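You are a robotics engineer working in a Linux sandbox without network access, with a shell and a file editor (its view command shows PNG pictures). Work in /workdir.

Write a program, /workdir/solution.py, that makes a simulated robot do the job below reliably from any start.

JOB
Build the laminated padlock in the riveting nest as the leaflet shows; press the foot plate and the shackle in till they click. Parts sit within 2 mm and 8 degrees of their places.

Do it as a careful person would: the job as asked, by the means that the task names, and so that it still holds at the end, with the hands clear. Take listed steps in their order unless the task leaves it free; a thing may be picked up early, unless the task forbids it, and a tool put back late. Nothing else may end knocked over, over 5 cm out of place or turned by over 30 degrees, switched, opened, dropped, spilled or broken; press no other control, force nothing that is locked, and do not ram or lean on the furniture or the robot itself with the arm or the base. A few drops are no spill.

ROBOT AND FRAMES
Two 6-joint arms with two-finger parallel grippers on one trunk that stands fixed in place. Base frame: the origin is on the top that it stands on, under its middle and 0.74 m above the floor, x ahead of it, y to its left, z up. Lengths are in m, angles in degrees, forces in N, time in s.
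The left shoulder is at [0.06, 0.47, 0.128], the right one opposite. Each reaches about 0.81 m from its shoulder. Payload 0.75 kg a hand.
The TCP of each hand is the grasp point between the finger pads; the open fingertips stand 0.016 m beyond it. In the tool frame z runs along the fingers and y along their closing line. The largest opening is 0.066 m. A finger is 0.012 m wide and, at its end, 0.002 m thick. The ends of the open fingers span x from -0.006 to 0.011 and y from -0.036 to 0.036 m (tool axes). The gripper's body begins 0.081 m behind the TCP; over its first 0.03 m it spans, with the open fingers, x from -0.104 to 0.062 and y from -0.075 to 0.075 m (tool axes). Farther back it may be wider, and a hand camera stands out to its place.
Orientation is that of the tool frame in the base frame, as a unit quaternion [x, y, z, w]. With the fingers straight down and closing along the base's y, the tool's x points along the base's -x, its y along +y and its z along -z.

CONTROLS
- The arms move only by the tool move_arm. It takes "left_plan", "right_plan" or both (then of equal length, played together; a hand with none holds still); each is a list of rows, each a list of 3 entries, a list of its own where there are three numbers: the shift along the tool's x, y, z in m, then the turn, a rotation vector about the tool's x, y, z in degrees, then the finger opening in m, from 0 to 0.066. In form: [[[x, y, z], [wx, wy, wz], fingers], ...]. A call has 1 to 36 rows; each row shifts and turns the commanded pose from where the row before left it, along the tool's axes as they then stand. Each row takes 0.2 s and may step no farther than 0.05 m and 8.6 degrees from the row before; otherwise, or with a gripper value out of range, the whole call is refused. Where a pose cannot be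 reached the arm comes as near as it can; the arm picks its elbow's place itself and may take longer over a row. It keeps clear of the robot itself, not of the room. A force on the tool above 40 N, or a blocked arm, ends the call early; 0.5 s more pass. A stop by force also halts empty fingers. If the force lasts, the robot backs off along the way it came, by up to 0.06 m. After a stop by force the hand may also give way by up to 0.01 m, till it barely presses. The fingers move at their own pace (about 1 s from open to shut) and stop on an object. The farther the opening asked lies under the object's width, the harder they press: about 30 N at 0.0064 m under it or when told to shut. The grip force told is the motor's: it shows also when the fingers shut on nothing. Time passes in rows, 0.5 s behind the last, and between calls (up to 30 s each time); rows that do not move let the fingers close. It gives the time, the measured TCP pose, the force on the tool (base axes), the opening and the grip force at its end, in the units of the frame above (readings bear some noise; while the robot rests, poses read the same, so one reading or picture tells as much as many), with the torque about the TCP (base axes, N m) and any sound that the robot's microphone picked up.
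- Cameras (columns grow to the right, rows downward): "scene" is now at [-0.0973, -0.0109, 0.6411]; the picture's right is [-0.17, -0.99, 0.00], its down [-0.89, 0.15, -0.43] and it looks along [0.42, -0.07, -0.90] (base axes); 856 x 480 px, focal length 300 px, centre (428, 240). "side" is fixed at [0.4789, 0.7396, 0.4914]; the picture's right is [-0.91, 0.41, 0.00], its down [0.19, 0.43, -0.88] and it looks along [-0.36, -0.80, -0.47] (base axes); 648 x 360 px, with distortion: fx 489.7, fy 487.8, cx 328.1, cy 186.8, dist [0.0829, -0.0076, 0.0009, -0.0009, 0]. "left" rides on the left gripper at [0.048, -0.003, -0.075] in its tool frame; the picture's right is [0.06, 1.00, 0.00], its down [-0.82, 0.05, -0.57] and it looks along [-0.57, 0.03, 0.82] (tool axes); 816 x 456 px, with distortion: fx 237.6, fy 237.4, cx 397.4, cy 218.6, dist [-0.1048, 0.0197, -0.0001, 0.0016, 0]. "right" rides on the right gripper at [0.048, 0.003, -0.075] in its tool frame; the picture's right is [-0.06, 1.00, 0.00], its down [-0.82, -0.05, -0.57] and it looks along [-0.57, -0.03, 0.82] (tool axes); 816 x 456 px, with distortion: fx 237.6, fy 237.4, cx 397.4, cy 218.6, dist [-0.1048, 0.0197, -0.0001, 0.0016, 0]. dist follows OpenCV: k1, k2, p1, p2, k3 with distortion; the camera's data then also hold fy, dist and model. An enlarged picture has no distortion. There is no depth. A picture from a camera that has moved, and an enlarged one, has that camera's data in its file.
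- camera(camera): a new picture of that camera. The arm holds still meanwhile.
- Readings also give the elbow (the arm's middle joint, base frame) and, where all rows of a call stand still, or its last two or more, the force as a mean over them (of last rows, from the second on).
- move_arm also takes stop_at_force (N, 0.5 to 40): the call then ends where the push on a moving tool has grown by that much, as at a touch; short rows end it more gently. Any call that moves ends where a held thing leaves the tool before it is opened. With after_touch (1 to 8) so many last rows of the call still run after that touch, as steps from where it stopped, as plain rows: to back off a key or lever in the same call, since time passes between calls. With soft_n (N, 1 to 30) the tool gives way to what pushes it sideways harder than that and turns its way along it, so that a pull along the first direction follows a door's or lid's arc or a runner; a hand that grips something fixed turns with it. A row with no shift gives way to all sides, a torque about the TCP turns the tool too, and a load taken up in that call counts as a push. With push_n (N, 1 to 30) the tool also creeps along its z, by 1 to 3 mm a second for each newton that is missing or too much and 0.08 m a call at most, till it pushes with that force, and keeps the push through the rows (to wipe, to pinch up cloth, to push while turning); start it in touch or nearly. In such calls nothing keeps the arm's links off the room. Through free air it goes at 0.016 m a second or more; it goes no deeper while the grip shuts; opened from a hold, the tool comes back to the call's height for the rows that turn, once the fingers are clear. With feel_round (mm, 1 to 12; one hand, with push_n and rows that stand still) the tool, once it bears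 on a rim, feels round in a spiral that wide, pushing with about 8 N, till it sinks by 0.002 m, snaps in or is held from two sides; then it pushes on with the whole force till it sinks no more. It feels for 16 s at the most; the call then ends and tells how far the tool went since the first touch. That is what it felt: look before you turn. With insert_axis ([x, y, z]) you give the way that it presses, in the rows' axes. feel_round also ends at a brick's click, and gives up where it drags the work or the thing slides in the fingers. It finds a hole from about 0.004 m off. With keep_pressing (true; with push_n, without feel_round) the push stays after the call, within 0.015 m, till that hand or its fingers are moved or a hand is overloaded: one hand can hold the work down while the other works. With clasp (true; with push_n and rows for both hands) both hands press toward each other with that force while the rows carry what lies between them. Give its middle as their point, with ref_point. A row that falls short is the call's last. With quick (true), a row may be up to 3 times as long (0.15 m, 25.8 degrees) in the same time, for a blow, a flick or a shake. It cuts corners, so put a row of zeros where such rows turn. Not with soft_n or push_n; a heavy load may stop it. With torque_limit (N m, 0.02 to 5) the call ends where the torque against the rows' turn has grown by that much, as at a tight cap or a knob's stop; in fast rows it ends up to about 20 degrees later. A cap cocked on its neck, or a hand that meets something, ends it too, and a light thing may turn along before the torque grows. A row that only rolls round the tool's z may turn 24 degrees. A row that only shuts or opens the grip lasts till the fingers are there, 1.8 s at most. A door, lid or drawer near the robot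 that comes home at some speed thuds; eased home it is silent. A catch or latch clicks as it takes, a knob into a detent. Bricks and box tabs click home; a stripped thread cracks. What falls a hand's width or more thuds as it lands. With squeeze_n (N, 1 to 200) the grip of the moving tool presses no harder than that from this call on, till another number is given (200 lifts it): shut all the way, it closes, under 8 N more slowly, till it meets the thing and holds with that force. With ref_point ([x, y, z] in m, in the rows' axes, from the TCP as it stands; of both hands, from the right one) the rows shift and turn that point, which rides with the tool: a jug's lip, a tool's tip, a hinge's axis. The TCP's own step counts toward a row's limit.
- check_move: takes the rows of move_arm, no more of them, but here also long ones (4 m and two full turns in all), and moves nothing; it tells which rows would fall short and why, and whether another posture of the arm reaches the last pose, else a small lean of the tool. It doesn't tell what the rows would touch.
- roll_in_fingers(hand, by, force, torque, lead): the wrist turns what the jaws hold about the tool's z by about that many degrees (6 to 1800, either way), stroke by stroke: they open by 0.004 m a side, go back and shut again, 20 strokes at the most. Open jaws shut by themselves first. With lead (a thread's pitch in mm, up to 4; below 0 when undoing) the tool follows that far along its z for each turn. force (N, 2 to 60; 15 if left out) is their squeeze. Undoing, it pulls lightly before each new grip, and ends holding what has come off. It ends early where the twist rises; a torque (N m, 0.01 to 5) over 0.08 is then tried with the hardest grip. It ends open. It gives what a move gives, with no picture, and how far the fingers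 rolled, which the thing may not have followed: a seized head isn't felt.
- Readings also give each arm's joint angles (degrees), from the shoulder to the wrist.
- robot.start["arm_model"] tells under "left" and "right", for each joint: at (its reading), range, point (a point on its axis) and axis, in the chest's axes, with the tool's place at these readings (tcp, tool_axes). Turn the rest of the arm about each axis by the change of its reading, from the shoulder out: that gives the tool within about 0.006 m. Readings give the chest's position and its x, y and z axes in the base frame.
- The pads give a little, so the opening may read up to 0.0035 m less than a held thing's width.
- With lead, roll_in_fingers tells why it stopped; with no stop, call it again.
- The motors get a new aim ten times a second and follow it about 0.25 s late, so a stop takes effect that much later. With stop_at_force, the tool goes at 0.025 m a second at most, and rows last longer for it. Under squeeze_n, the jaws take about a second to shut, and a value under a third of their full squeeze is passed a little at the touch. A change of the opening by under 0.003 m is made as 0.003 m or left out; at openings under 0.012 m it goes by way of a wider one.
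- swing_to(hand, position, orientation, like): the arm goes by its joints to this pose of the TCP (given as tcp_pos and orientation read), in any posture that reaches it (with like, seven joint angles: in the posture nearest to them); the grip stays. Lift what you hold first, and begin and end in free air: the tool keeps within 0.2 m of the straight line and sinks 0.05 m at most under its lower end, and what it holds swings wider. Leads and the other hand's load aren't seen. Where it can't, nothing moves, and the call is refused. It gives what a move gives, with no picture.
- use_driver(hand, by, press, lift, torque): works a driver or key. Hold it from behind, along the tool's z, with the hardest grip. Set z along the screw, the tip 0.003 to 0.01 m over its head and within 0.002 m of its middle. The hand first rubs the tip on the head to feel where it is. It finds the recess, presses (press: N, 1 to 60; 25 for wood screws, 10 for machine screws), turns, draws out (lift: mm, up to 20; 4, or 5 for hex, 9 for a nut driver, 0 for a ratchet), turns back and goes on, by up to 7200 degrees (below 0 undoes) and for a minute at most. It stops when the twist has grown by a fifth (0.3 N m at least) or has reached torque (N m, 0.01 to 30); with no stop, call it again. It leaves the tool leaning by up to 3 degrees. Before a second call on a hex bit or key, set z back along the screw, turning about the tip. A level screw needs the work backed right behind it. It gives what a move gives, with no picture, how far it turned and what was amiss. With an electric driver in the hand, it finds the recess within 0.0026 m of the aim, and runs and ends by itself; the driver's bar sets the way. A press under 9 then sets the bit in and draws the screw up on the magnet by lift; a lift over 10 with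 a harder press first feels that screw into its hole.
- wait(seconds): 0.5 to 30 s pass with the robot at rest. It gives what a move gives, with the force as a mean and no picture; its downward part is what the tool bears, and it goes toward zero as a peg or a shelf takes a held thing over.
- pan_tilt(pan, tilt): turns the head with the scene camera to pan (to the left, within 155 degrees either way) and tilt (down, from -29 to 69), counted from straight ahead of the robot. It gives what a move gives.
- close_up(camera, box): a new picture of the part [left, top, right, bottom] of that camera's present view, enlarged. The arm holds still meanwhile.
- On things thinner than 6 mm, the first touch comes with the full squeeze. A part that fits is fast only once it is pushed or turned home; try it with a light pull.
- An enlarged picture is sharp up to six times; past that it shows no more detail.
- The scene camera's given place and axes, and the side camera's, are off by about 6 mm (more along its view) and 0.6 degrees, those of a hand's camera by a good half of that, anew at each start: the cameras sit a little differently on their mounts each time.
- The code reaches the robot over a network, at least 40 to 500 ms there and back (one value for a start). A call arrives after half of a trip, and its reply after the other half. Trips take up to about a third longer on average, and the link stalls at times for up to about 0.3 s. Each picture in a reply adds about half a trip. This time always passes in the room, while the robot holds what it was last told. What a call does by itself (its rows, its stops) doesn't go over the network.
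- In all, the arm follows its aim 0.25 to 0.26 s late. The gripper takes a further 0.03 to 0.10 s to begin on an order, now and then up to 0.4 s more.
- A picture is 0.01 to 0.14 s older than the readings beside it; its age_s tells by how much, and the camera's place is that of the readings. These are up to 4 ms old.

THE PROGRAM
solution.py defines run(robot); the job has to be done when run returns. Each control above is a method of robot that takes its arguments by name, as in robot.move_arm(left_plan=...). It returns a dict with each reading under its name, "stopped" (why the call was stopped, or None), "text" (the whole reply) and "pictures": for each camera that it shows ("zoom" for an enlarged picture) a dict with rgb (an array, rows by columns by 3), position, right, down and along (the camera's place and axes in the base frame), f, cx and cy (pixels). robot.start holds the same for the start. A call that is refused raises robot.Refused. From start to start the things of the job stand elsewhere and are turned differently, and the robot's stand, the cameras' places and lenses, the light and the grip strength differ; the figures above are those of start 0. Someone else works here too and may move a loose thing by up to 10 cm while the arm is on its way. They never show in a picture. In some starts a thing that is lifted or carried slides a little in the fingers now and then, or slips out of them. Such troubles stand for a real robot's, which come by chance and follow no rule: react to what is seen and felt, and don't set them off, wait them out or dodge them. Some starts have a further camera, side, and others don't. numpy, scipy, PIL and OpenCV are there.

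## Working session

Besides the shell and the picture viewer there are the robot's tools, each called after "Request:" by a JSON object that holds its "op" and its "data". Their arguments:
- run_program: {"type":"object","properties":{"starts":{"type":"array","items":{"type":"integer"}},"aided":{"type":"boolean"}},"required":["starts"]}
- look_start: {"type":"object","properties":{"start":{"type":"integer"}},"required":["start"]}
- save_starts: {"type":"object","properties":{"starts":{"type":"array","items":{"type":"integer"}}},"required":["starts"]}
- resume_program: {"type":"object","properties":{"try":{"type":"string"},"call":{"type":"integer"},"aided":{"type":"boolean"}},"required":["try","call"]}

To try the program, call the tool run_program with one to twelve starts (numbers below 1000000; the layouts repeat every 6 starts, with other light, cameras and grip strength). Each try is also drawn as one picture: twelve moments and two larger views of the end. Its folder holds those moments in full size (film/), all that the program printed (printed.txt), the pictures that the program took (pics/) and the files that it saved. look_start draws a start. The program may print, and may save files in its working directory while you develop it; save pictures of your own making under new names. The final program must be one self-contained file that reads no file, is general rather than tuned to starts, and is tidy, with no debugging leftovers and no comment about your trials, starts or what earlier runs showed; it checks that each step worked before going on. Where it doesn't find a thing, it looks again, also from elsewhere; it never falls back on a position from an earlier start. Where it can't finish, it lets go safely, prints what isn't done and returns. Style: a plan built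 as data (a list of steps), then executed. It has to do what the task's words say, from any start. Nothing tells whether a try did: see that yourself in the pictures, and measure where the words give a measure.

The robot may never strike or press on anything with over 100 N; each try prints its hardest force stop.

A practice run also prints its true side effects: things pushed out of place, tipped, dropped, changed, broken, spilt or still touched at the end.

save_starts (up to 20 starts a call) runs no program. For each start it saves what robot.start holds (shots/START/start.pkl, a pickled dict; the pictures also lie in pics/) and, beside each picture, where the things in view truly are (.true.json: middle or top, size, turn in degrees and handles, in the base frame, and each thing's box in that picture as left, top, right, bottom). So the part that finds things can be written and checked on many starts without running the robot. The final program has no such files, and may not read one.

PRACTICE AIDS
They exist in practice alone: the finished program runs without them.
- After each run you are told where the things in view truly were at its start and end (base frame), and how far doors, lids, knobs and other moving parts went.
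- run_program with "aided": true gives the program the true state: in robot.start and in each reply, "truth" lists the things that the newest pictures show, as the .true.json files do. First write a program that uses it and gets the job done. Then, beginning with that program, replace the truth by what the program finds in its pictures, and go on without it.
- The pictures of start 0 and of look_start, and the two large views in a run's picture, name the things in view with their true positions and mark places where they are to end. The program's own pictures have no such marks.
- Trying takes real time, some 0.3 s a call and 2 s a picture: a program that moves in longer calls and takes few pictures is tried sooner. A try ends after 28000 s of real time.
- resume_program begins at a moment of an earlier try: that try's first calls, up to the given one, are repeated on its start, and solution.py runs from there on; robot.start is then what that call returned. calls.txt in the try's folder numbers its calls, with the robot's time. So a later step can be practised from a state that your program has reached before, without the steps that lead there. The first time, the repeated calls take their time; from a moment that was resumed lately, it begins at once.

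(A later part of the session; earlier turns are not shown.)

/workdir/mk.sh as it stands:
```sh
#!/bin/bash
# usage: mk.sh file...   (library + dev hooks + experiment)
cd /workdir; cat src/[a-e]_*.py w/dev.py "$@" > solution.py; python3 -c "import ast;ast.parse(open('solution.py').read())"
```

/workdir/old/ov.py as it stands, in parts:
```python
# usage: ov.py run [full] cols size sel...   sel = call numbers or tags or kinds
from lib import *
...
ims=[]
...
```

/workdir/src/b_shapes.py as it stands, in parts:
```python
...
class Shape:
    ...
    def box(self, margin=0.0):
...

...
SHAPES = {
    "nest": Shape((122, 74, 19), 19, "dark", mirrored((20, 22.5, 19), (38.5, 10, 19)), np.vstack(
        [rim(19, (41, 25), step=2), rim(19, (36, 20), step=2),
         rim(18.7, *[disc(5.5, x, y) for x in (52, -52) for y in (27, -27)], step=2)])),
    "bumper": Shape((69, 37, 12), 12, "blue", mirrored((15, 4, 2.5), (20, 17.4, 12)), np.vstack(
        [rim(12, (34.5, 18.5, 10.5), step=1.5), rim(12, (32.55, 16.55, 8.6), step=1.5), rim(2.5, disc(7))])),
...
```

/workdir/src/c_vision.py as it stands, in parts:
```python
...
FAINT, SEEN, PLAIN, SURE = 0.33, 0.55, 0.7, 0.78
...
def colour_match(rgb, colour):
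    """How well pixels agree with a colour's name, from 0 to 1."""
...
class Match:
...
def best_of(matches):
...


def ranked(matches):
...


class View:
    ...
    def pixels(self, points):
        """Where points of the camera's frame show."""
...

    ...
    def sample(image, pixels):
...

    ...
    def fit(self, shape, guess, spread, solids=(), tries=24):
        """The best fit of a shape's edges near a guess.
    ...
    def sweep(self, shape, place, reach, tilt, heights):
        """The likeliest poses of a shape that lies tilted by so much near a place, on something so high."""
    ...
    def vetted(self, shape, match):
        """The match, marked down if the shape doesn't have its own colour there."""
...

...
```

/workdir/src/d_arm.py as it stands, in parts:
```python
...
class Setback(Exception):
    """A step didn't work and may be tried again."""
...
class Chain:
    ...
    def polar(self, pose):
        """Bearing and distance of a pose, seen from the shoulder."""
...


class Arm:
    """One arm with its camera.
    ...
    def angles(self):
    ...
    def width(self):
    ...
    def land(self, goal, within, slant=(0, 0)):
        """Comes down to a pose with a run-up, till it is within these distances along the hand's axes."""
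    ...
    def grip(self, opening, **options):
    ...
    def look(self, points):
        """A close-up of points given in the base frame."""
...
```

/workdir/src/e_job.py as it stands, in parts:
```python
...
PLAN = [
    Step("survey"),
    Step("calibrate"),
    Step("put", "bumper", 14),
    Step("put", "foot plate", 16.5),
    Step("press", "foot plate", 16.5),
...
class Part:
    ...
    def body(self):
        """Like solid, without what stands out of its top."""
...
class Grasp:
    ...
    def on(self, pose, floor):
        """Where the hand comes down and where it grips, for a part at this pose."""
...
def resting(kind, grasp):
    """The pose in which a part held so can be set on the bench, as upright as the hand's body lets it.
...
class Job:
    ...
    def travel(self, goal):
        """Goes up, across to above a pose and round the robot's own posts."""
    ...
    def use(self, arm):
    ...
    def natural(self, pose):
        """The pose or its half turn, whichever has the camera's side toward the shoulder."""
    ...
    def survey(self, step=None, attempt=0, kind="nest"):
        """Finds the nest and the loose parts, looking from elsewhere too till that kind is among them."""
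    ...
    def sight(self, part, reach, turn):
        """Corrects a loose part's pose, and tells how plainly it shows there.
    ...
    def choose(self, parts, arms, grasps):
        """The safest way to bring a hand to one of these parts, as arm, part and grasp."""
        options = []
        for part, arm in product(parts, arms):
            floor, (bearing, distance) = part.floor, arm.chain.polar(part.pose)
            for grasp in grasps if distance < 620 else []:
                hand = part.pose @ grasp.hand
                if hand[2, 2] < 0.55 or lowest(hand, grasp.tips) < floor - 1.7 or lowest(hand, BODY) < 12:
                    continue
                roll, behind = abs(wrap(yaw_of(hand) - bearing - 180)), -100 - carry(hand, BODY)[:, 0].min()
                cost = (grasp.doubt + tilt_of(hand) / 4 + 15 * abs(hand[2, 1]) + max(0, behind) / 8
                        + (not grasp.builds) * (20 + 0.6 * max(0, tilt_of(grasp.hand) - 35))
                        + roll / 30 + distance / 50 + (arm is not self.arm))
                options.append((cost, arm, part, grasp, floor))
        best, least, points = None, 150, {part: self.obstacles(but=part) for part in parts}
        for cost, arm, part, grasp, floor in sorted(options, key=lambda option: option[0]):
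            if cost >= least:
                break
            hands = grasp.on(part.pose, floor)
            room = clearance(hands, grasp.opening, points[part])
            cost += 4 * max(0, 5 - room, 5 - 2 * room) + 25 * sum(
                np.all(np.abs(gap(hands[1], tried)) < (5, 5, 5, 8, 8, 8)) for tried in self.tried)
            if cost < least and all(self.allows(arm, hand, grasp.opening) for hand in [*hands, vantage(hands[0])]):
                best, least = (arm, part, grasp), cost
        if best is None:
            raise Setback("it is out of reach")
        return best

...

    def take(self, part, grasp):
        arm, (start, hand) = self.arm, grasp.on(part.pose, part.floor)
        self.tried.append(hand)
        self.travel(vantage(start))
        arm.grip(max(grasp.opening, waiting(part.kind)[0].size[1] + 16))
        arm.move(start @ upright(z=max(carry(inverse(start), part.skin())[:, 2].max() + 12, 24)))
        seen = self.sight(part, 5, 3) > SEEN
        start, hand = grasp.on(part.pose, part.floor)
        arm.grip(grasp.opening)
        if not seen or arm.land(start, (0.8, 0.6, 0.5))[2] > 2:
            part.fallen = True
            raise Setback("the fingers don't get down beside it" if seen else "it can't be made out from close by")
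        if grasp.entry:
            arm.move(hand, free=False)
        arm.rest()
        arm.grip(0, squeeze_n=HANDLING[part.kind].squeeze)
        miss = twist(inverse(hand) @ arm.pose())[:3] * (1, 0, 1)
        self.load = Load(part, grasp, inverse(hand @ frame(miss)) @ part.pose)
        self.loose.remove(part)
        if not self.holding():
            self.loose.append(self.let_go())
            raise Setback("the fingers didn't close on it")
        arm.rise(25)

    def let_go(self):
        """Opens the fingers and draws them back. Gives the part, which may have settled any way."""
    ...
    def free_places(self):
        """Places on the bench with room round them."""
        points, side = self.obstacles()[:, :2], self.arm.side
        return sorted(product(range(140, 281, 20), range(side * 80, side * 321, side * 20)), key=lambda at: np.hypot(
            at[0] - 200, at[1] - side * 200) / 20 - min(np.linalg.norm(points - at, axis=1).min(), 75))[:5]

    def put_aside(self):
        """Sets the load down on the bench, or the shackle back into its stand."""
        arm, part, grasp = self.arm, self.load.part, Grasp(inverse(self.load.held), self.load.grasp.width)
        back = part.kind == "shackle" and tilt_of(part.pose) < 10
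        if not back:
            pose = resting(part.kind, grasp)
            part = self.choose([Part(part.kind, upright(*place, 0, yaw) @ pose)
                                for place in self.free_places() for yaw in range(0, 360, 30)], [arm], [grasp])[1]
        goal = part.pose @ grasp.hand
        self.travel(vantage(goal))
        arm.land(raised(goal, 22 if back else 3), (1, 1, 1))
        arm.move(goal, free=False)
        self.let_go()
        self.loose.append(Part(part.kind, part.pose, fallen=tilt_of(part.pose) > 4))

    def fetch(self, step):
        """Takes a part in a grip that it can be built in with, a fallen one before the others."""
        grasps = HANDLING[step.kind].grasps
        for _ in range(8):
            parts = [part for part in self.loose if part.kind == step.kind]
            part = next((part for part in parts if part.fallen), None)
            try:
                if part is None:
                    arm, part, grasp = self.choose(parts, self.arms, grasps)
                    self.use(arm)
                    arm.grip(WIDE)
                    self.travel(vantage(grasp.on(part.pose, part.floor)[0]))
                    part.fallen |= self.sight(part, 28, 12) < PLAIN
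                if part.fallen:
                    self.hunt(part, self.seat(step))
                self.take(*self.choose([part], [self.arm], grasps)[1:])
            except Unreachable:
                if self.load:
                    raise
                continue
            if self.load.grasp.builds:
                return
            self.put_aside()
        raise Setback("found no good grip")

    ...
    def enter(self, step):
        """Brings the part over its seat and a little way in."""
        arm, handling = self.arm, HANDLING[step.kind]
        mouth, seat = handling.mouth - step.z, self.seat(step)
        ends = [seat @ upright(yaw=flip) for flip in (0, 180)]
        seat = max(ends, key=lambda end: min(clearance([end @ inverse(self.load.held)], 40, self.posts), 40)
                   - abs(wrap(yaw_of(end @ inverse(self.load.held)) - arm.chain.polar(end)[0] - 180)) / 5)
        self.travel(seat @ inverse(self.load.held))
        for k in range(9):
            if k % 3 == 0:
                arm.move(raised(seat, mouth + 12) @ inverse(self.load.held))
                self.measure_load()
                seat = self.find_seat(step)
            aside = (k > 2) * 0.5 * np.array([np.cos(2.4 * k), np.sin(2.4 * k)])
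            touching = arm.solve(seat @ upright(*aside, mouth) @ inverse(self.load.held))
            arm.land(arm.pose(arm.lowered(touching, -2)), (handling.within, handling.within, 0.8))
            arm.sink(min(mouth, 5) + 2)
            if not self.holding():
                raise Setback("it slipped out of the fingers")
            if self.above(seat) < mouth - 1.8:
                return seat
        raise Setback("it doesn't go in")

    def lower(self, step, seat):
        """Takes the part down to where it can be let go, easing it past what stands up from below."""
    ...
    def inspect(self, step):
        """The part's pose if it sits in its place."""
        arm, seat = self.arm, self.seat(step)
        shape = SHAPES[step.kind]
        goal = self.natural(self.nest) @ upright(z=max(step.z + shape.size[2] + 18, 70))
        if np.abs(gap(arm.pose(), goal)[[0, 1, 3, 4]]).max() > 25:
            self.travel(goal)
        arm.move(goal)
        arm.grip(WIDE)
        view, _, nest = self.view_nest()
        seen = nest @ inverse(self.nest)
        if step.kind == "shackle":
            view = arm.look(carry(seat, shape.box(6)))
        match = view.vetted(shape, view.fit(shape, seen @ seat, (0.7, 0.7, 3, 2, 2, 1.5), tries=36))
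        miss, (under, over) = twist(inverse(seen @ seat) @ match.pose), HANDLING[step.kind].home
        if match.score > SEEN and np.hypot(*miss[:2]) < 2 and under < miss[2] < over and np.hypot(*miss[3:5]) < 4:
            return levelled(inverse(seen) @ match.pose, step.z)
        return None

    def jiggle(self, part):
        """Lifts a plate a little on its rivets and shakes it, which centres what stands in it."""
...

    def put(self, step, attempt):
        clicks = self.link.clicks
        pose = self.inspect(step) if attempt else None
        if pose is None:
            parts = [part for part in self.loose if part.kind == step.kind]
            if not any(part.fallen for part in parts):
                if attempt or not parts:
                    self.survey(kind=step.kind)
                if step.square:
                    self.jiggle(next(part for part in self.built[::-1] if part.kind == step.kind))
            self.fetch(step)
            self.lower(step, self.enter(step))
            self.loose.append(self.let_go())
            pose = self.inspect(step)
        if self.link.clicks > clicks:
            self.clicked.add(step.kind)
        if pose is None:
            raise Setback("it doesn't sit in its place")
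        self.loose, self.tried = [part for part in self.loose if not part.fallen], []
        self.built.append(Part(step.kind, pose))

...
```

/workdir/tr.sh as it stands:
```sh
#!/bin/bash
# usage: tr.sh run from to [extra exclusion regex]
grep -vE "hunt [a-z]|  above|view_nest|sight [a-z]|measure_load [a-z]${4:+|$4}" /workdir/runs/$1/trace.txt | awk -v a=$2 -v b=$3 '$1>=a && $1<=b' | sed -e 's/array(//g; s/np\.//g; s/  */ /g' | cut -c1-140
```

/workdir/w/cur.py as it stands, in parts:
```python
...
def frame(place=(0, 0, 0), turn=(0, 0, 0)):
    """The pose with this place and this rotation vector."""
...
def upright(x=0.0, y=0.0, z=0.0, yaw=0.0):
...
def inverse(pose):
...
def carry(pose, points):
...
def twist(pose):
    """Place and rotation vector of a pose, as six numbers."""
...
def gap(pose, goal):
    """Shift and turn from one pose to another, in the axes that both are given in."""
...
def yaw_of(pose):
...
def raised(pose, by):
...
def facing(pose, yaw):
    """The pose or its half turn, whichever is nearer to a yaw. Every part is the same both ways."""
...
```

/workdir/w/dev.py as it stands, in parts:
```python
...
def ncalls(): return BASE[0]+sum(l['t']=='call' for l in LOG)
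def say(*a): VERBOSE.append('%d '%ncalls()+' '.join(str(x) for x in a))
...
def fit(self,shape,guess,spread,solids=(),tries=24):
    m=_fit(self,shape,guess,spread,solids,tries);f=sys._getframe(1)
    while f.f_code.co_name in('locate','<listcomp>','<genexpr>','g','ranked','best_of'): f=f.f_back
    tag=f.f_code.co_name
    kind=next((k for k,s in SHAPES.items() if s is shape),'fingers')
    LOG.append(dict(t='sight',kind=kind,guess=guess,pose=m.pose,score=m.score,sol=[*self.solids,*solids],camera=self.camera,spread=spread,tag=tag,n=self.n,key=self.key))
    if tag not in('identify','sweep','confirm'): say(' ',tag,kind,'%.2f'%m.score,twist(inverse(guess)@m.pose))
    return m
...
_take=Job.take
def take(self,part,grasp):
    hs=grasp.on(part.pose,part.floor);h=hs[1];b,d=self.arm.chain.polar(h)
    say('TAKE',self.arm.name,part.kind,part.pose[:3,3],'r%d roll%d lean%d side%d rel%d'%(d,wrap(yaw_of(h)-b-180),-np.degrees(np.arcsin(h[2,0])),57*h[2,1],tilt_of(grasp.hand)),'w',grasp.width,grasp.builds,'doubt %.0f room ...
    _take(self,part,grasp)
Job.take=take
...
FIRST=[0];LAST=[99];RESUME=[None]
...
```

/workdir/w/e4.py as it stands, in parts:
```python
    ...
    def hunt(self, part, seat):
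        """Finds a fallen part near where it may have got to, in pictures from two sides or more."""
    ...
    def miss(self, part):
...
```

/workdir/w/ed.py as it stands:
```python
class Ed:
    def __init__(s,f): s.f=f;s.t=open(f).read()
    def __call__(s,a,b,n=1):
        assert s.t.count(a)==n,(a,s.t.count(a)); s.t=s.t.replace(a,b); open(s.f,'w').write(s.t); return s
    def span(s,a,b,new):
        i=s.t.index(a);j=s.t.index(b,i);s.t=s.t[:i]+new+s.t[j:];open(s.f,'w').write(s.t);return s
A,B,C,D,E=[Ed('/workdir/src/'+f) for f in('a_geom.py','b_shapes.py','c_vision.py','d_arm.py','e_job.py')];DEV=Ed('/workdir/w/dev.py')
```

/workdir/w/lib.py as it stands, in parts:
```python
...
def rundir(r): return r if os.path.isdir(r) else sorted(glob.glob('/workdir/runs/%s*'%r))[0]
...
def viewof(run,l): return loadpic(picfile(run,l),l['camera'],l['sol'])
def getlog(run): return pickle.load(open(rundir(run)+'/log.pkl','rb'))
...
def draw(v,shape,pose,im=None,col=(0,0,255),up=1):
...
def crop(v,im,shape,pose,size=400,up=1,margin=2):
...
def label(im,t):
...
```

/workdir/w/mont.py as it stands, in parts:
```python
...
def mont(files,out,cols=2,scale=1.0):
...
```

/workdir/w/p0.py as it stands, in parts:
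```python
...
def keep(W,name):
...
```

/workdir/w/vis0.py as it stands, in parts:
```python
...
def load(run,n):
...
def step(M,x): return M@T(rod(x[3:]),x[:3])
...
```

```bash
cd /workdir/w && cat > e5.py <<'EOF'
from ed import *
E('''        seen = self.sight(part, 5, 3) > SEEN
        start, hand = grasp.on(part.pose, part.floor)
        arm.grip(grasp.opening)
        if not seen or arm.land(start, (0.8, 0.6, 0.5))[2] > 2:
            part.fallen = True
            raise Setback("the fingers don't get down beside it" if seen else "it can't be made out from close by")
''','''        score = self.sight(part, 5, 3)
        if score < FAINT and part.fallen:
            self.miss(part)
        if score < SEEN:
            raise Setback("it can't be made out from close by")
        start, hand = grasp.on(part.pose, part.floor)
        arm.grip(grasp.opening)
        if arm.land(start, (0.8, 0.6, 0.5))[2] > 2:
            part.fallen = True
            raise Setback("the fingers don't get down beside it")
''')
E('''            pose = resting(part.kind, grasp)
            part = self.choose([Part(part.kind, upright(*place, 0, yaw) @ pose)
                                for place in self.free_places() for yaw in range(0, 360, 30)], [arm], [grasp])[1]
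''','''            pose, yaws = resting(part.kind, grasp), (120, 150, 210, 240) if part.kind == "shackle" else range(0, 360, 30)
            part = self.choose([Part(part.kind, place @ upright(yaw=arm.chain.polar(place)[0] + yaw) @ pose)
                                for place in self.free_places() for yaw in yaws], [arm], [grasp])[1]
''')
E('''        return sorted(product(range(140, 281, 20), range(side * 80, side * 321, side * 20)), key=lambda at: np.hypot(
            at[0] - 200, at[1] - side * 200) / 20 - min(np.linalg.norm(points - at, axis=1).min(), 75))[:5]
''','''        places = sorted(product(range(140, 281, 20), range(side * 80, side * 321, side * 20)), key=lambda at: (
            np.hypot(at[0] - 200, at[1] - side * 200) / 20 - min(np.linalg.norm(points - at, axis=1).min(), 75)))
        return [upright(*place) for place in places[:5]]
''')
E('''                    part.fallen |= self.sight(part, 28, 12) < PLAIN
                if part.fallen:
                    self.hunt(part, self.seat(step))
                self.take(*self.choose([part], [self.arm], grasps)[1:])
''','''                    score = self.sight(part, 28, 90)
                    if score < FAINT:
                        self.miss(part)
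                    part.fallen |= score < PLAIN
                if part.fallen:
                    self.hunt(part, self.seat(step))
                self.take(*self.choose([part], self.arms if part.fallen else [self.arm], grasps))
''')
E('''    def take(self, part, grasp):
        arm, (start, hand) = self.arm, grasp.on(part.pose, part.floor)
        self.tried.append(hand)
''','''    def take(self, arm, part, grasp):
        start, hand = grasp.on(part.pose, part.floor)
        self.tried.append(hand)
        self.use(arm)
''')
E('''+ distance / 50 + (arm is not self.arm))''','''+ distance / 50 + (arm is not self.arm) * (30 if part.fallen else 1))''')
E('''(handling.within, handling.within, 0.8))''','''(handling.within, handling.within, 0.8), slant)''')
E('''        self.travel(seat @ inverse(self.load.held))
        for k in range(9):''','''        slant = 0.3 * np.sign(step.x) * self.nest[:2, 0]    # keeps a dog off the cam's top
        self.travel(seat @ inverse(self.load.held))
        for k in range(9):''')
E('''        """The part's pose if it sits in its place."""
        arm, seat = self.arm, self.seat(step)
        shape = SHAPES[step.kind]
        goal = self.natural(self.nest) @ upright(z=max(step.z + shape.size[2] + 18, 70))
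        if np.abs(gap(arm.pose(), goal)[[0, 1, 3, 4]]).max() > 25:
            self.travel(goal)
''','''        """The part's pose if it sits in its place. A small one is seen from the side, where a tilt shows."""
        arm, seat, shape = self.arm, self.seat(step), SHAPES[step.kind]
        goal = self.natural(self.nest) @ (upright(z=max(step.z + shape.size[2] + 18, 70)) if shape.large
                                          else upright(z=70, yaw=70 * arm.side))
        if np.abs(gap(arm.pose(), goal)[[0, 1, 3, 4, 5]]).max() > 25:
            self.travel(goal)
''')
E('''        match = view.vetted(shape, view.fit(shape, seen @ seat, (0.7, 0.7, 3, 2, 2, 1.5), tries=36))
''','''        solids = [] if shape.large else [carry(seen, part.body()) for part in self.built]
        match = view.vetted(shape, view.fit(shape, seen @ seat, (0.7, 0.7, 3, 2, 2, 1.5), solids, tries=36))
''')
E.span('''    def put(self, step, attempt):''','''        if self.link.clicks > clicks:''','''    def put(self, step, attempt):
        clicks, parts = self.link.clicks, [part for part in self.loose if part.kind == step.kind]
        fallen = [part for part in parts if part.fallen]
        pose = self.inspect(step) if any(np.hypot(*gap(part.pose, self.nest)[:2]) < 60 for part in fallen) else None
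        if pose is None:
            if not fallen and (attempt or not parts):
                self.survey(kind=step.kind)
            if not fallen and step.square:
                self.jiggle(next(part for part in self.built[::-1] if part.kind == step.kind))
            self.fetch(step)
            self.lower(step, self.enter(step))
            self.loose.append(self.let_go())
            pose = self.inspect(step)
''')
E('''        raise Setback("it doesn't go in")
''','''        if self.ghosts:     # what went missing may lie in the way
            self.loose.append(Part(step.kind, raised(seat, mouth), fallen=True))
        raise Setback("it doesn't go in")
''')
DEV('''def take(self,part,grasp):
    hs=grasp.on(part.pose,part.floor);h=hs[1];b,d=self.arm.chain.polar(h)
    say('TAKE',self.arm.name''','''def take(self,arm,part,grasp):
    hs=grasp.on(part.pose,part.floor);h=hs[1];b,d=arm.chain.polar(h)
    say('TAKE',arm.name''')
DEV('_take(self,part,grasp)','_take(self,arm,part,grasp)')
DEV("('identify','sweep','confirm')","('identify','sweep','confirm','grounded')")
EOF
python3 e5.py; cat > x41.py <<'EOF'

# injected drops on the way to the nest
DROPS=[];NOW=[None]
_enter=Job.enter
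def enter(self,step):
    i=[k for k,s in enumerate(PLAN) if s is step][0]
    if i in DROPS: DROPS.remove(i);NOW[0]=RNG.uniform(-0.3,1.15)
    return _enter(self,step)
Job.enter=enter
_swing=Arm.swing
def swing(self,aim):
    if NOW[0] is not None and (NOW[0]<0 or np.hypot(*gap(self.chain.pose(aim),self.chain.pose(self.aim))[:2])>30):
        f,NOW[0]=min(1,NOW[0]) if NOW[0]>0 else -NOW[0]/.3,None;o=self.angles();g=self.gripped
        _swing(self,self.aim+f*(aim-self.aim));say('DROP',self.pose()[:3,3]);print('DROP',ncalls())
        self.grip(self.width()+8);self.grip(0);self.gripped=g
        try: return _swing(self,aim)
        finally: self.origin=o
    return _swing(self,aim)
Arm.swing=swing
_run2=_run
def _run(robot):
    global RNG
    RNG=np.random.default_rng(int(abs(robot.start['left_tcp_pos'][0])*1e5+abs(robot.start['right_tcp_pos'][2])*1e7)+int(robot.start['pictures']['scene']['rgb'].sum()%1000 if 'scene' in robot.start['pictures'] else 0))
    DROPS.extend(PICK());print('drops',DROPS)
    _run2(robot)
def PICK(): return [18,int(RNG.choice([2,3,3])),int(RNG.choice([8,9,10,14,15,16]))]
EOF
cat > x42.py <<'EOF'

RESUME[0]=('037_start40',14);LAST[0]=14
_init2=Job.__init__
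def init2(self,robot):
    _init2(self,robot);FIRST[0]=13
    for p in self.loose+self.built: p.trail=()
    for a in self.arms: a.origin=a.angles()
    d=self.built.pop();d.fallen=True;self.loose.append(d)
Job.__init__=init2
EOF
cd ..; ./mk.sh w/x42.py
```

```text
(no output)
```

Request:
{"op": "resume_program", "data": {"try": "037_start40", "call": 471}}

```text
start 40: the program ran to its end; ended at 1651 s after 704 calls; force stops 0; side effects: pad latch1 is still touched; picture: runs/038_start40/film.png
truly, at the start (base frame, m): padlock bumper middle [0.178, 0.21, 0.006], turned 103.0 degrees; bore plate middle [0.093, -0.311, 0.02], turned -143.0 degrees; bore plate middle [0.059, -0.26, 0.02], turned -148.0 degrees; bore plate middle [0.024, -0.208, 0.02], turned -145.0 degrees; bore plate middle [-0.01, -0.157, 0.02], turned -149.0 degrees; latch plate middle [0.192, -0.344, 0.02], turned 162.0 degrees; latch plate middle [0.215, -0.286, 0.02], turned 157.0 degrees; latch plate middle [0.238, -0.228, 0.02], turned 160.0 degrees; shackle plate middle [0.26, -0.171, 0.02], turned 156.0 degrees; shackle plate middle [0.283, -0.113, 0.02], turned 162.0 degrees; padlock core middle [0.108, 0.18, 0.011], turned 121.0 degrees; padlock cam middle [0.066, 0.113, 0.006], turned 118.0 degrees; locking dog middle [0.049, 0.288, 0.006], turned 70.0 degrees; locking dog middle [-0.013, 0.369, 0.006], turned 106.0 degrees; riveted foot plate middle [0.227, 0.299, 0.022], turned 87.0 degrees; padlock shackle middle [0.018, 0.197, 0.043], turned 76.0 degrees
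truly, at the end (base frame, m): padlock bumper middle [0.105, 0.001, 0.022], turned 90.0 degrees; bore plate middle [0.105, 0.001, 0.025], turned -90.0 degrees; bore plate middle [0.105, 0.001, 0.029], turned -90.0 degrees; bore plate middle [0.105, 0.001, 0.033], turned -90.0 degrees; bore plate middle [0.105, 0.001, 0.037], turned -90.0 degrees; latch plate middle [0.105, 0.002, 0.041], turned -90.0 degrees; latch plate middle [0.105, 0.005, 0.068], turned -90.0 degrees; latch plate middle [0.238, -0.228, 0.02], turned 160.0 degrees; shackle plate middle [0.26, -0.171, 0.02], turned 156.0 degrees; shackle plate middle [0.283, -0.113, 0.02], turned 162.0 degrees; padlock core middle [0.105, 0.001, 0.033], turned 90.0 degrees; padlock cam middle [0.105, 0.002, 0.044], turned -90.0 degrees; locking dog middle [0.105, 0.012, 0.044], turned 90.0 degrees; locking dog middle [0.105, -0.01, 0.046], turned -90.0 degrees; riveted foot plate middle [0.105, 0.002, 0.04], turned 90.0 degrees; padlock shackle middle [0.018, 0.197, 0.043], turned 76.0 degrees
restored clock 598.1 598.2
put dog: the fingers don't get down beside it
put latch plate: it doesn't go down
put latch plate: it doesn't go down
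put latch plate: it doesn't go down
put latch plate: it doesn't go down
put latch plate: it doesn't go down
put latch plate: it doesn't go down
put latch plate: it doesn't go down
put latch plate: it doesn't go down
Not done: put latch plate, put latch plate, put shackle plate, put shackle plate, put shackle, press shackle, clear
```

```bash
cd /workdir; ./tr.sh 038_start40 471 640 "confirm|survey|HEARD|shake|find_seat" | head -60; grep view_nest runs/038_start40/trace.txt | awk '{print $1}' | uniq | tr '\n' ' '
```

```text
471 STEP 13 put dog 36.5 t=598 cpu=1
476 inspect dog 0.47 [ 0.3 -0.1 -0.1 0.1 0.4 -0.1]
484 hunt ('dog', [96.5, -6.2, 31.7]), 'tilt 31')
484 TAKE left dog [96.5 -6.2 31.7] r473 roll-6 lean31 side0 rel0 w 14 True doubt 0 room -2
489 sight ('dog', '0.89', [100.9, -9.4, 36.4]), True)
498 land [-4.1 0.2 2.8]
498 SETBACK the fingers don't get down beside it
507 inspect dog 0.63 [ 0.7 0. 0.9 -0. 0.8 -0. ]
507 STEP 14 put latch plate 40.5 t=696 cpu=107
516 land [ 0.2 -0.4 0.1]
527 sight ('latch plate', '0.93', [ 207.4, -279.5, 18.9]), False_)
527 TAKE right latch plate [ 207.4 -279.5 18.9] r240 roll-76 lean0 side0 rel0 w 32 True doubt 0 room 5
531 sight ('latch plate', '0.89', [ 208.2, -279.2, 18.8]), False_)
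534 land [-0.2 0.1 0.4]
541 measure_load ([-0.3, 0. , -0.1, -0.2, 0.2, -0.1]), 30.7)
544 land [ 0.6 0.3 -0.7]
570 SETBACK it doesn't go down
574 land [ 0.1 -0.5 0.1]
578 put_aside ([ 140. , -180. , 0.3]), 'tilt 0')
597 land [-0.3 -0.2 0. ]
608 sight ('latch plate', '0.92', [ 139.2, -180.4, 0.8]), False_)
608 TAKE right latch plate [ 139.2 -180.4 0.8] r300 roll0 lean0 side0 rel0 w 32 True doubt 0 room 25
612 sight ('latch plate', '0.89', [ 139.8, -179.8, 0.8]), False_)
617 land [ 0.2 -0.5 0.2]
624 measure_load ([-0.2, 0. , -0.1, 0. , -0.1, -0.1]), 30.7)
627 land [-0.1 -0.3 -0.5]
476 507 542 625 706 791 874 959 1048 1131 1145 
```

```bash
cd /workdir && python3 w/zm.py 2 560 24 038_start40:476 038_start40:507; cp w/m.png w/m2.png; python3 w/ov.py 038_start40 4 280 476:dog 484 489 507:dog; python3 -c "
import cv2,numpy as np
a,b=cv2.imread('w/m2.png'),cv2.imread('w/m.png');cv2.imwrite('w/m.png',np.vstack([a,b]))"
```

```text
(no output)
```

View /workdir/w/m.png

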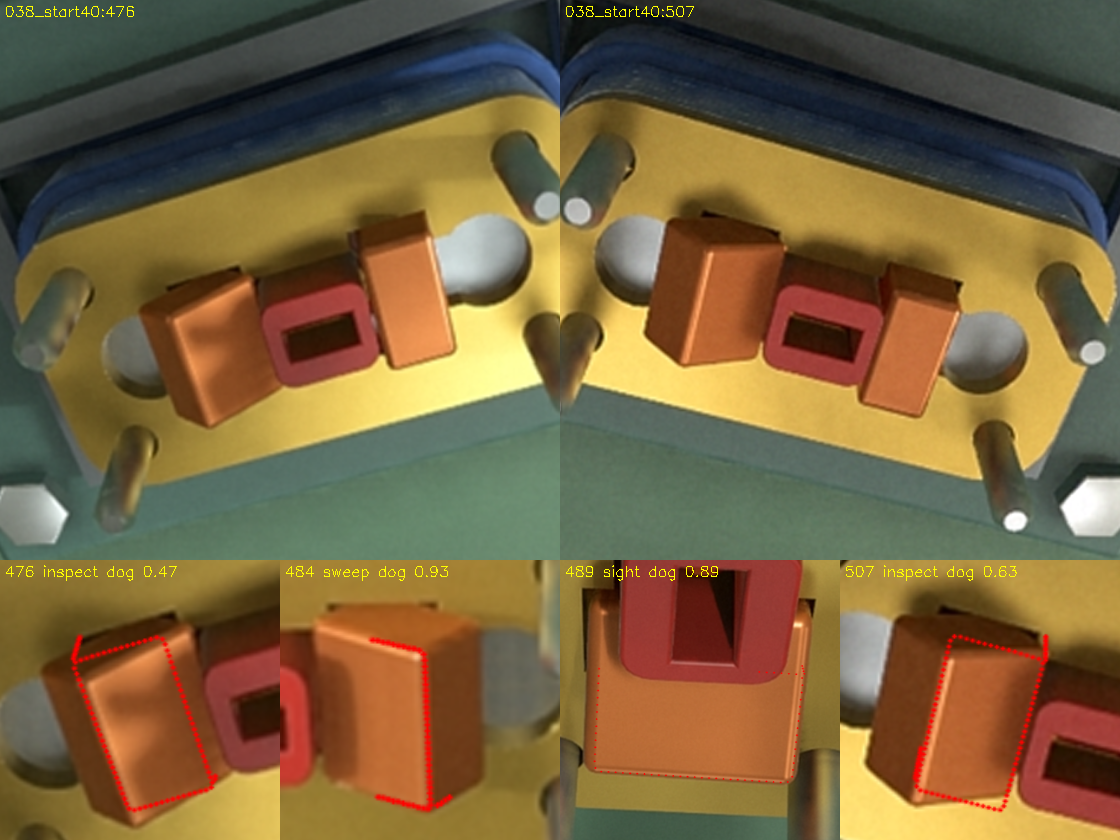

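```bash
cd /workdir/w && cat > e6.py <<'EOF'
from ed import *
C('''        level = max(float(np.median(self.rgb)), 30.0)
''','''        self.least = 0.0    # share of a thing's edges that has to be in sight for a full score
        level = max(float(np.median(self.rgb)), 30.0)
''')
C('''        return Match(pose, float(np.mean(plain * np.exp(-(miss / max(1.3, 0.25 * scale)) ** 2)) - 0.003 * strain))
''','''        there = np.sum(plain * np.exp(-(miss / max(1.3, 0.25 * scale)) ** 2))
        return Match(pose, float(there / max(keep.sum(), self.least * len(keep)) - 0.003 * strain))
''')
E('''        view, middle = self.arm.look(points), points.mean(axis=0)[:2]
''','''        view, middle = self.arm.look(points), points.mean(axis=0)[:2]
        view.least = 0.7
''')
EOF
python3 e6.py; cat > t45.py <<'EOF'
from lib import *
run=rundir('038_start40');L=getlog(run)['log'];ims=[]
for l in L:
    if l['t']=='sight' and l['tag']=='inspect' and l['kind']=='dog':
        v=viewof(run,l);g0=l['guess']
        nest=max((x for x in L if x['t']=='sight' and x['n']==l['n'] and x['kind']=='nest'),key=lambda x:x['score'])['pose']
        v.solids=v.solids[:2]
        for kind,g in (('dog',g0),('dog',g0@upright(20.8)),('cam',g0@upright(10.4))):
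            S=SHAPES[kind]
            sol=[carry(nest@upright(z=36.5),SHAPES['latch plate'].box())]+([Part('cam',nest@upright(z=36.5)).body()] if kind=='dog' else [])
            m=v.vetted(S,v.fit(S,g,(0.7,0.7,3,2,2,1.5),sol,tries=36))
            mid=np.array([0,0,S.size[2]/2])
            T=best_of(v.vetted(S,v.fit(S,g@frame(mid+(p/30,0,1),(0,p,0))@frame(-mid),(1.5,0.7,1.5,2,10,1.5),sol,tries=12)) for p in (-80,-55,-30,30,55,80))
            print(l['n'],kind,'new %.2f'%m.score,twist(inverse(g)@m.pose)[:3].round(1),'tipped %.2f'%T.score,twist(frame(-mid)@inverse(g)@T.pose@frame(mid)))
        S=SHAPES['dog'];v.least=0.7;v.solids+=sol+[Part('cam',nest@upright(z=36.5)).body()]
        M=ranked(m for t in range(0,91,15) for m in v.sweep(S,g0[:2,3],10,t,(0,15,30,45,60)))
        for m in M[:4]:
            print('   %.2f'%m.score,twist(frame(-mid)@inverse(g0)@facing(m.pose,yaw_of(g0))@frame(mid)))
            ims.append(label(crop(v,draw(v,S,m.pose,up=2),S,g0,260,2,5),'%.2f'%m.score))
mont(ims,'/workdir/w/m.png',4)
EOF
python3 t45.py
```

```text
476 dog new 0.55 [ 0.3 -0.1 -0. ] tipped 0.76 [ -0.62  -0.51   2.16  -0.26 -53.62  -0.41]
476 dog new 0.63 [ 0.3 -0.3  1.5] tipped 0.60 [ -1.91  -0.23   1.07   0.13 -37.35   0.05]
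476 cam new 0.67 [ 1.  -0.6  2.2] tipped 0.70 [ 3.16  0.57 -0.48 -0.5  86.35  0.24]
   0.77 [  4.32   9.44  28.35  73.46  12.1  -16.03]
   0.76 [  9.67   9.63  29.18  62.42 -48.07  62.98]
   0.73 [ 10.82   9.04  29.5   56.02 -37.77  65.52]
   0.73 [ 10.41   9.88  30.08  66.45 -39.1   51.06]
507 dog new 0.63 [0.7 0.  0.9] tipped 0.79 [ -1.15  -0.39   2.27   0.42 -51.65   0.11]
507 dog new 0.80 [-0.2 -0.2  1.4] tipped 0.62 [ -1.53   0.02   1.2    0.1  -53.18   0.35]
507 cam new 0.76 [ 0.5 -0.5  1.3] tipped 0.59 [ 1.77 -0.33  2.08  0.26 77.66 -0.16]
   0.84 [  9.82   4.7   12.17 -81.54 -60.85  81.17]
   0.80 [10.33  4.32  8.25 72.08 -9.81 13.73]
   0.76 [ 10.65   3.9    8.36  68.19   8.74 -11.61]
   0.71 [ 10.98   4.48   8.87  70.76 -18.84  24.45]
```

View /workdir/w/m.png

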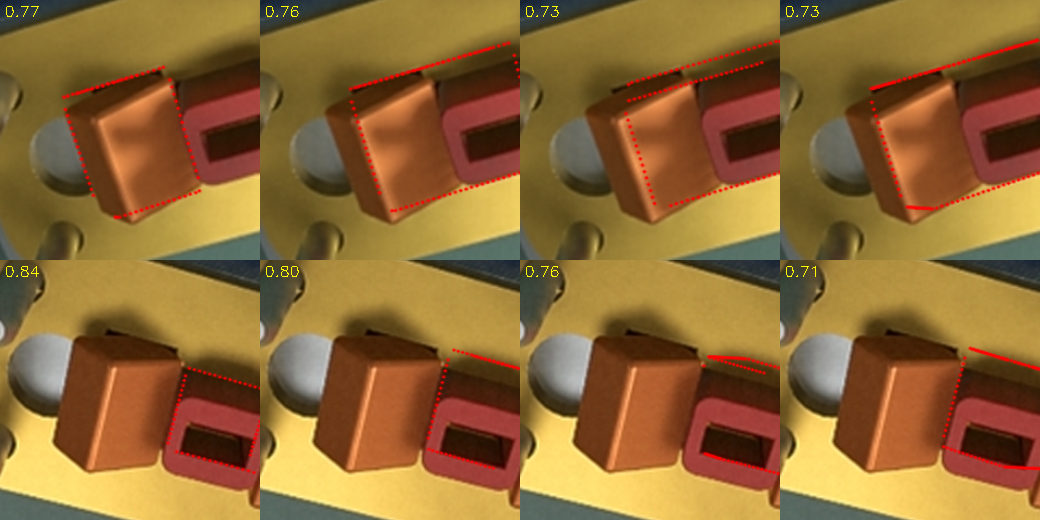

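```bash
cd /workdir/w && cat > t46.py <<'EOF'
from lib import *
def region(v,S,pose):
    c=inverse(v.camera)@pose;px=v.pixels(carry(c,S.skin));mask=np.ones(v.rgb.shape[:2],np.uint8)
    cv2.fillConvexPoly(mask,cv2.convexHull(np.rint(px).astype(np.int32)),0)
    away=cv2.distanceTransform(mask,cv2.DIST_L2,3)*c[2,3]/v.focal;t=colour_match(v.rgb,S.colour)
    return t[away==0].mean(),t[(away>0.7)&(away<2.5)].mean()
R={}
for run in sorted(glob.glob('/workdir/runs/03[78]*')):
    best={}
    for l in getlog(run)['log']:
        if l['t']=='sight' and l['kind'] in('dog','cam','core') and l['tag'] in('inspect','sight','measure_load'):
            k=(l['n'],l['kind'])
            if k not in best or l['score']>best[k]['score']: best[k]=l
    for l in best.values():
        if l['score']>0.45: R.setdefault((l['kind'],l['tag']),[]).append((*region(viewof(run,l),SHAPES[l['kind']],l['pose']),run[-2:]+':%d'%l['n']))
for k,v in sorted(R.items()):
    a=np.array([x[:2] for x in v]);print(k,len(v),'in med %.2f'%np.median(a[:,0]),['%.2f@%s'%(a[i,0],v[i][2]) for i in np.argsort(a[:,0])[:6]],'ring med %.2f'%np.median(a[:,1]),['%.2f@%s'%(a[i,1],v[i][2]) for i in np.argsort(-a[:,1])[:6]])
EOF
python3 t46.py | tr -d "'"
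```

```text
(cam, inspect) 13 in med 0.76 [0.00@47:406, 0.00@47:381, 0.70@43:348, 0.72@45:373, 0.75@46:340, 0.75@37:349] ring med 0.00 [0.00@47:437, 0.00@41:488, 0.00@37:349, 0.00@42:386, 0.00@36:389, 0.00@45:373]
(cam, measure_load) 12 in med 0.79 [0.74@43:338, 0.76@38:354, 0.76@46:328, 0.78@47:427, 0.79@37:339, 0.79@40:330] ring med 0.07 [0.14@42:374, 0.11@36:379, 0.10@37:339, 0.10@38:354, 0.07@41:476, 0.07@44:349]
(cam, sight) 23 in med 0.84 [0.69@40:319, 0.72@46:313, 0.74@46:308, 0.76@40:314, 0.77@43:322, 0.80@43:326] ring med 0.00 [0.22@47:396, 0.00@36:365, 0.00@37:323, 0.00@36:369, 0.00@38:340, 0.00@38:344]
(core, inspect) 12 in med 0.74 [0.70@38:205, 0.71@45:222, 0.73@36:225, 0.73@42:217, 0.74@39:259, 0.74@37:201] ring med 0.00 [0.00@47:230, 0.00@36:225, 0.00@38:205, 0.00@37:201, 0.00@40:200, 0.00@41:229]
(core, measure_load) 12 in med 0.85 [0.83@38:194, 0.84@47:219, 0.84@39:246, 0.85@37:184, 0.85@42:206, 0.85@45:210] ring med 0.18 [0.22@47:219, 0.22@36:214, 0.19@43:187, 0.19@41:216, 0.18@44:190, 0.18@40:189]
(core, sight) 24 in med 0.82 [0.71@38:178, 0.73@46:171, 0.75@38:182, 0.75@40:169, 0.76@46:175, 0.77@44:174] ring med 0.00 [0.00@47:208, 0.00@47:204, 0.00@43:177, 0.00@36:202, 0.00@41:205, 0.00@42:192]
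(dog, inspect) 28 in med 0.77 [0.06@45:445, 0.06@45:474, 0.09@46:411, 0.15@40:432, 0.42@46:492, 0.56@40:471] ring med 0.08 [0.43@40:507, 0.34@40:476, 0.22@46:492, 0.20@40:471, 0.15@47:469, 0.12@47:501]
(dog, measure_load) 22 in med 0.98 [0.96@44:384, 0.96@44:412, 0.97@46:358, 0.97@41:544, 0.97@38:420, 0.97@46:476] ring med 0.09 [0.22@47:455, 0.20@47:489, 0.17@43:366, 0.15@37:367, 0.14@41:508, 0.14@43:398]
(dog, sight) 58 in med 0.96 [0.70@40:489, 0.86@40:383, 0.86@40:414, 0.87@46:383, 0.87@40:387, 0.88@46:393] ring med 0.00 [0.14@40:489, 0.01@45:456, 0.01@46:429, 0.01@45:485, 0.01@46:393, 0.00@40:414]
```

```bash
cd /workdir/w && cat > e7.py <<'EOF'
from ed import *
C('''        self.least = 0.0    # share of a thing's edges that has to be in sight for a full score
''','''        self.strict = False     # whether a thing has to be mostly in sight, and a small one to fill its outline
''')
C('self.least * len(keep)','0.65 * self.strict * len(keep)')
E('view.least = 0.7','view.strict = True')
C('''        spots = self.pixels(carry(inverse(self.camera) @ match.pose, shape.spots))
        tint = np.mean(colour_match(self.sample(self.rgb, spots[None]), shape.colour))
        return Match(match.pose, match.score * min(1.0, 0.5 + float(tint)))
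''','''        pose = inverse(self.camera) @ match.pose
        if self.strict and not shape.large and match.score > 0:
            around = np.ones(self.rgb.shape[:2], np.uint8)
            cv2.fillConvexPoly(around, cv2.convexHull(self.pixels(carry(pose, shape.skin)).round().astype(np.int32)), 0)
            away = cv2.distanceTransform(around, cv2.DIST_L2, 3) * pose[2, 3] / self.focal
            within, beyond = (colour_match(self.rgb[region][None], shape.colour).mean()
                              for region in (away == 0, abs(away - 1.6) < 0.9))
            tint = within - 2 * beyond - 0.1
        else:
            tint = colour_match(self.sample(self.rgb, self.pixels(carry(pose, shape.spots))[None]), shape.colour).mean()
        return Match(match.pose, match.score * float(np.clip(0.5 + tint, 0, 1)))
''')
E('''        solids = [] if shape.large else [carry(seen, part.body()) for part in self.built]
''','''        view.strict = not shape.large
        solids = [carry(seen, part.body()) for part in self.built if view.strict]
''')
E('''        if match.score > SEEN and np.hypot(*miss[:2]) < 2 and under < miss[2] < over and np.hypot(*miss[3:5]) < 4:
''','''        if (match.score > SEEN - 0.1 * view.strict and under < miss[2] < over
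                and np.hypot(*miss[:2]) < 2 and np.hypot(*miss[3:5]) < 4):
''')
E('cost += 4 * max(0, 5 - room, 5 - 2 * room)','cost += 4 * max(0, 5 - room, 6 - 3 * room)')
EOF
python3 e7.py; sed -i 's/v.least=0.7;//; s/v.solids=v.solids\[:2\]/v.solids=v.solids[:2];v.strict=True/' t45.py; python3 t45.py
```

```text
476 dog new 0.30 [ 0.3 -0.1 -0. ] tipped 0.76 [ -0.62  -0.51   2.16  -0.26 -53.62  -0.41]
476 dog new 0.63 [ 0.3 -0.3  1.5] tipped 0.44 [ -1.36  -0.16   1.62   0.17 -51.07   0.29]
476 cam new 0.58 [ 1.  -0.6  2.2] tipped 0.33 [ 0.46 -0.67  2.09  0.84 28.71 -0.42]
   0.77 [  4.32   9.44  28.35  73.46  12.1  -16.03]
   0.69 [  4.31   8.22  28.5   62.23  12.23 -15.4 ]
   0.66 [  0.13   2.45  10.29 -16.29  28.11  -1.33]
   0.64 [  1.61   2.73  14.61 -31.05  32.99  -2.23]
507 dog new 0.28 [0.7 0.  0.9] tipped 0.78 [ -1.15  -0.39   2.27   0.42 -51.65   0.11]
507 dog new 0.75 [-0.2 -0.2  1.4] tipped 0.46 [ -1.53   0.02   1.2    0.1  -53.18   0.35]
507 cam new 0.67 [ 0.5 -0.5  1.3] tipped 0.55 [ 1.77 -0.33  2.08  0.26 77.66 -0.16]
   0.65 [  -1.83    3.75   14.68 -113.46   29.02 -108.53]
   0.62 [-1.56  2.76  7.97  4.6  30.21  1.18]
   0.58 [ -2.06   1.91   9.23 112.62  30.79 108.46]
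   0.58 [ -2.07   2.19   8.78 122.1   15.51 117.6 ]
```

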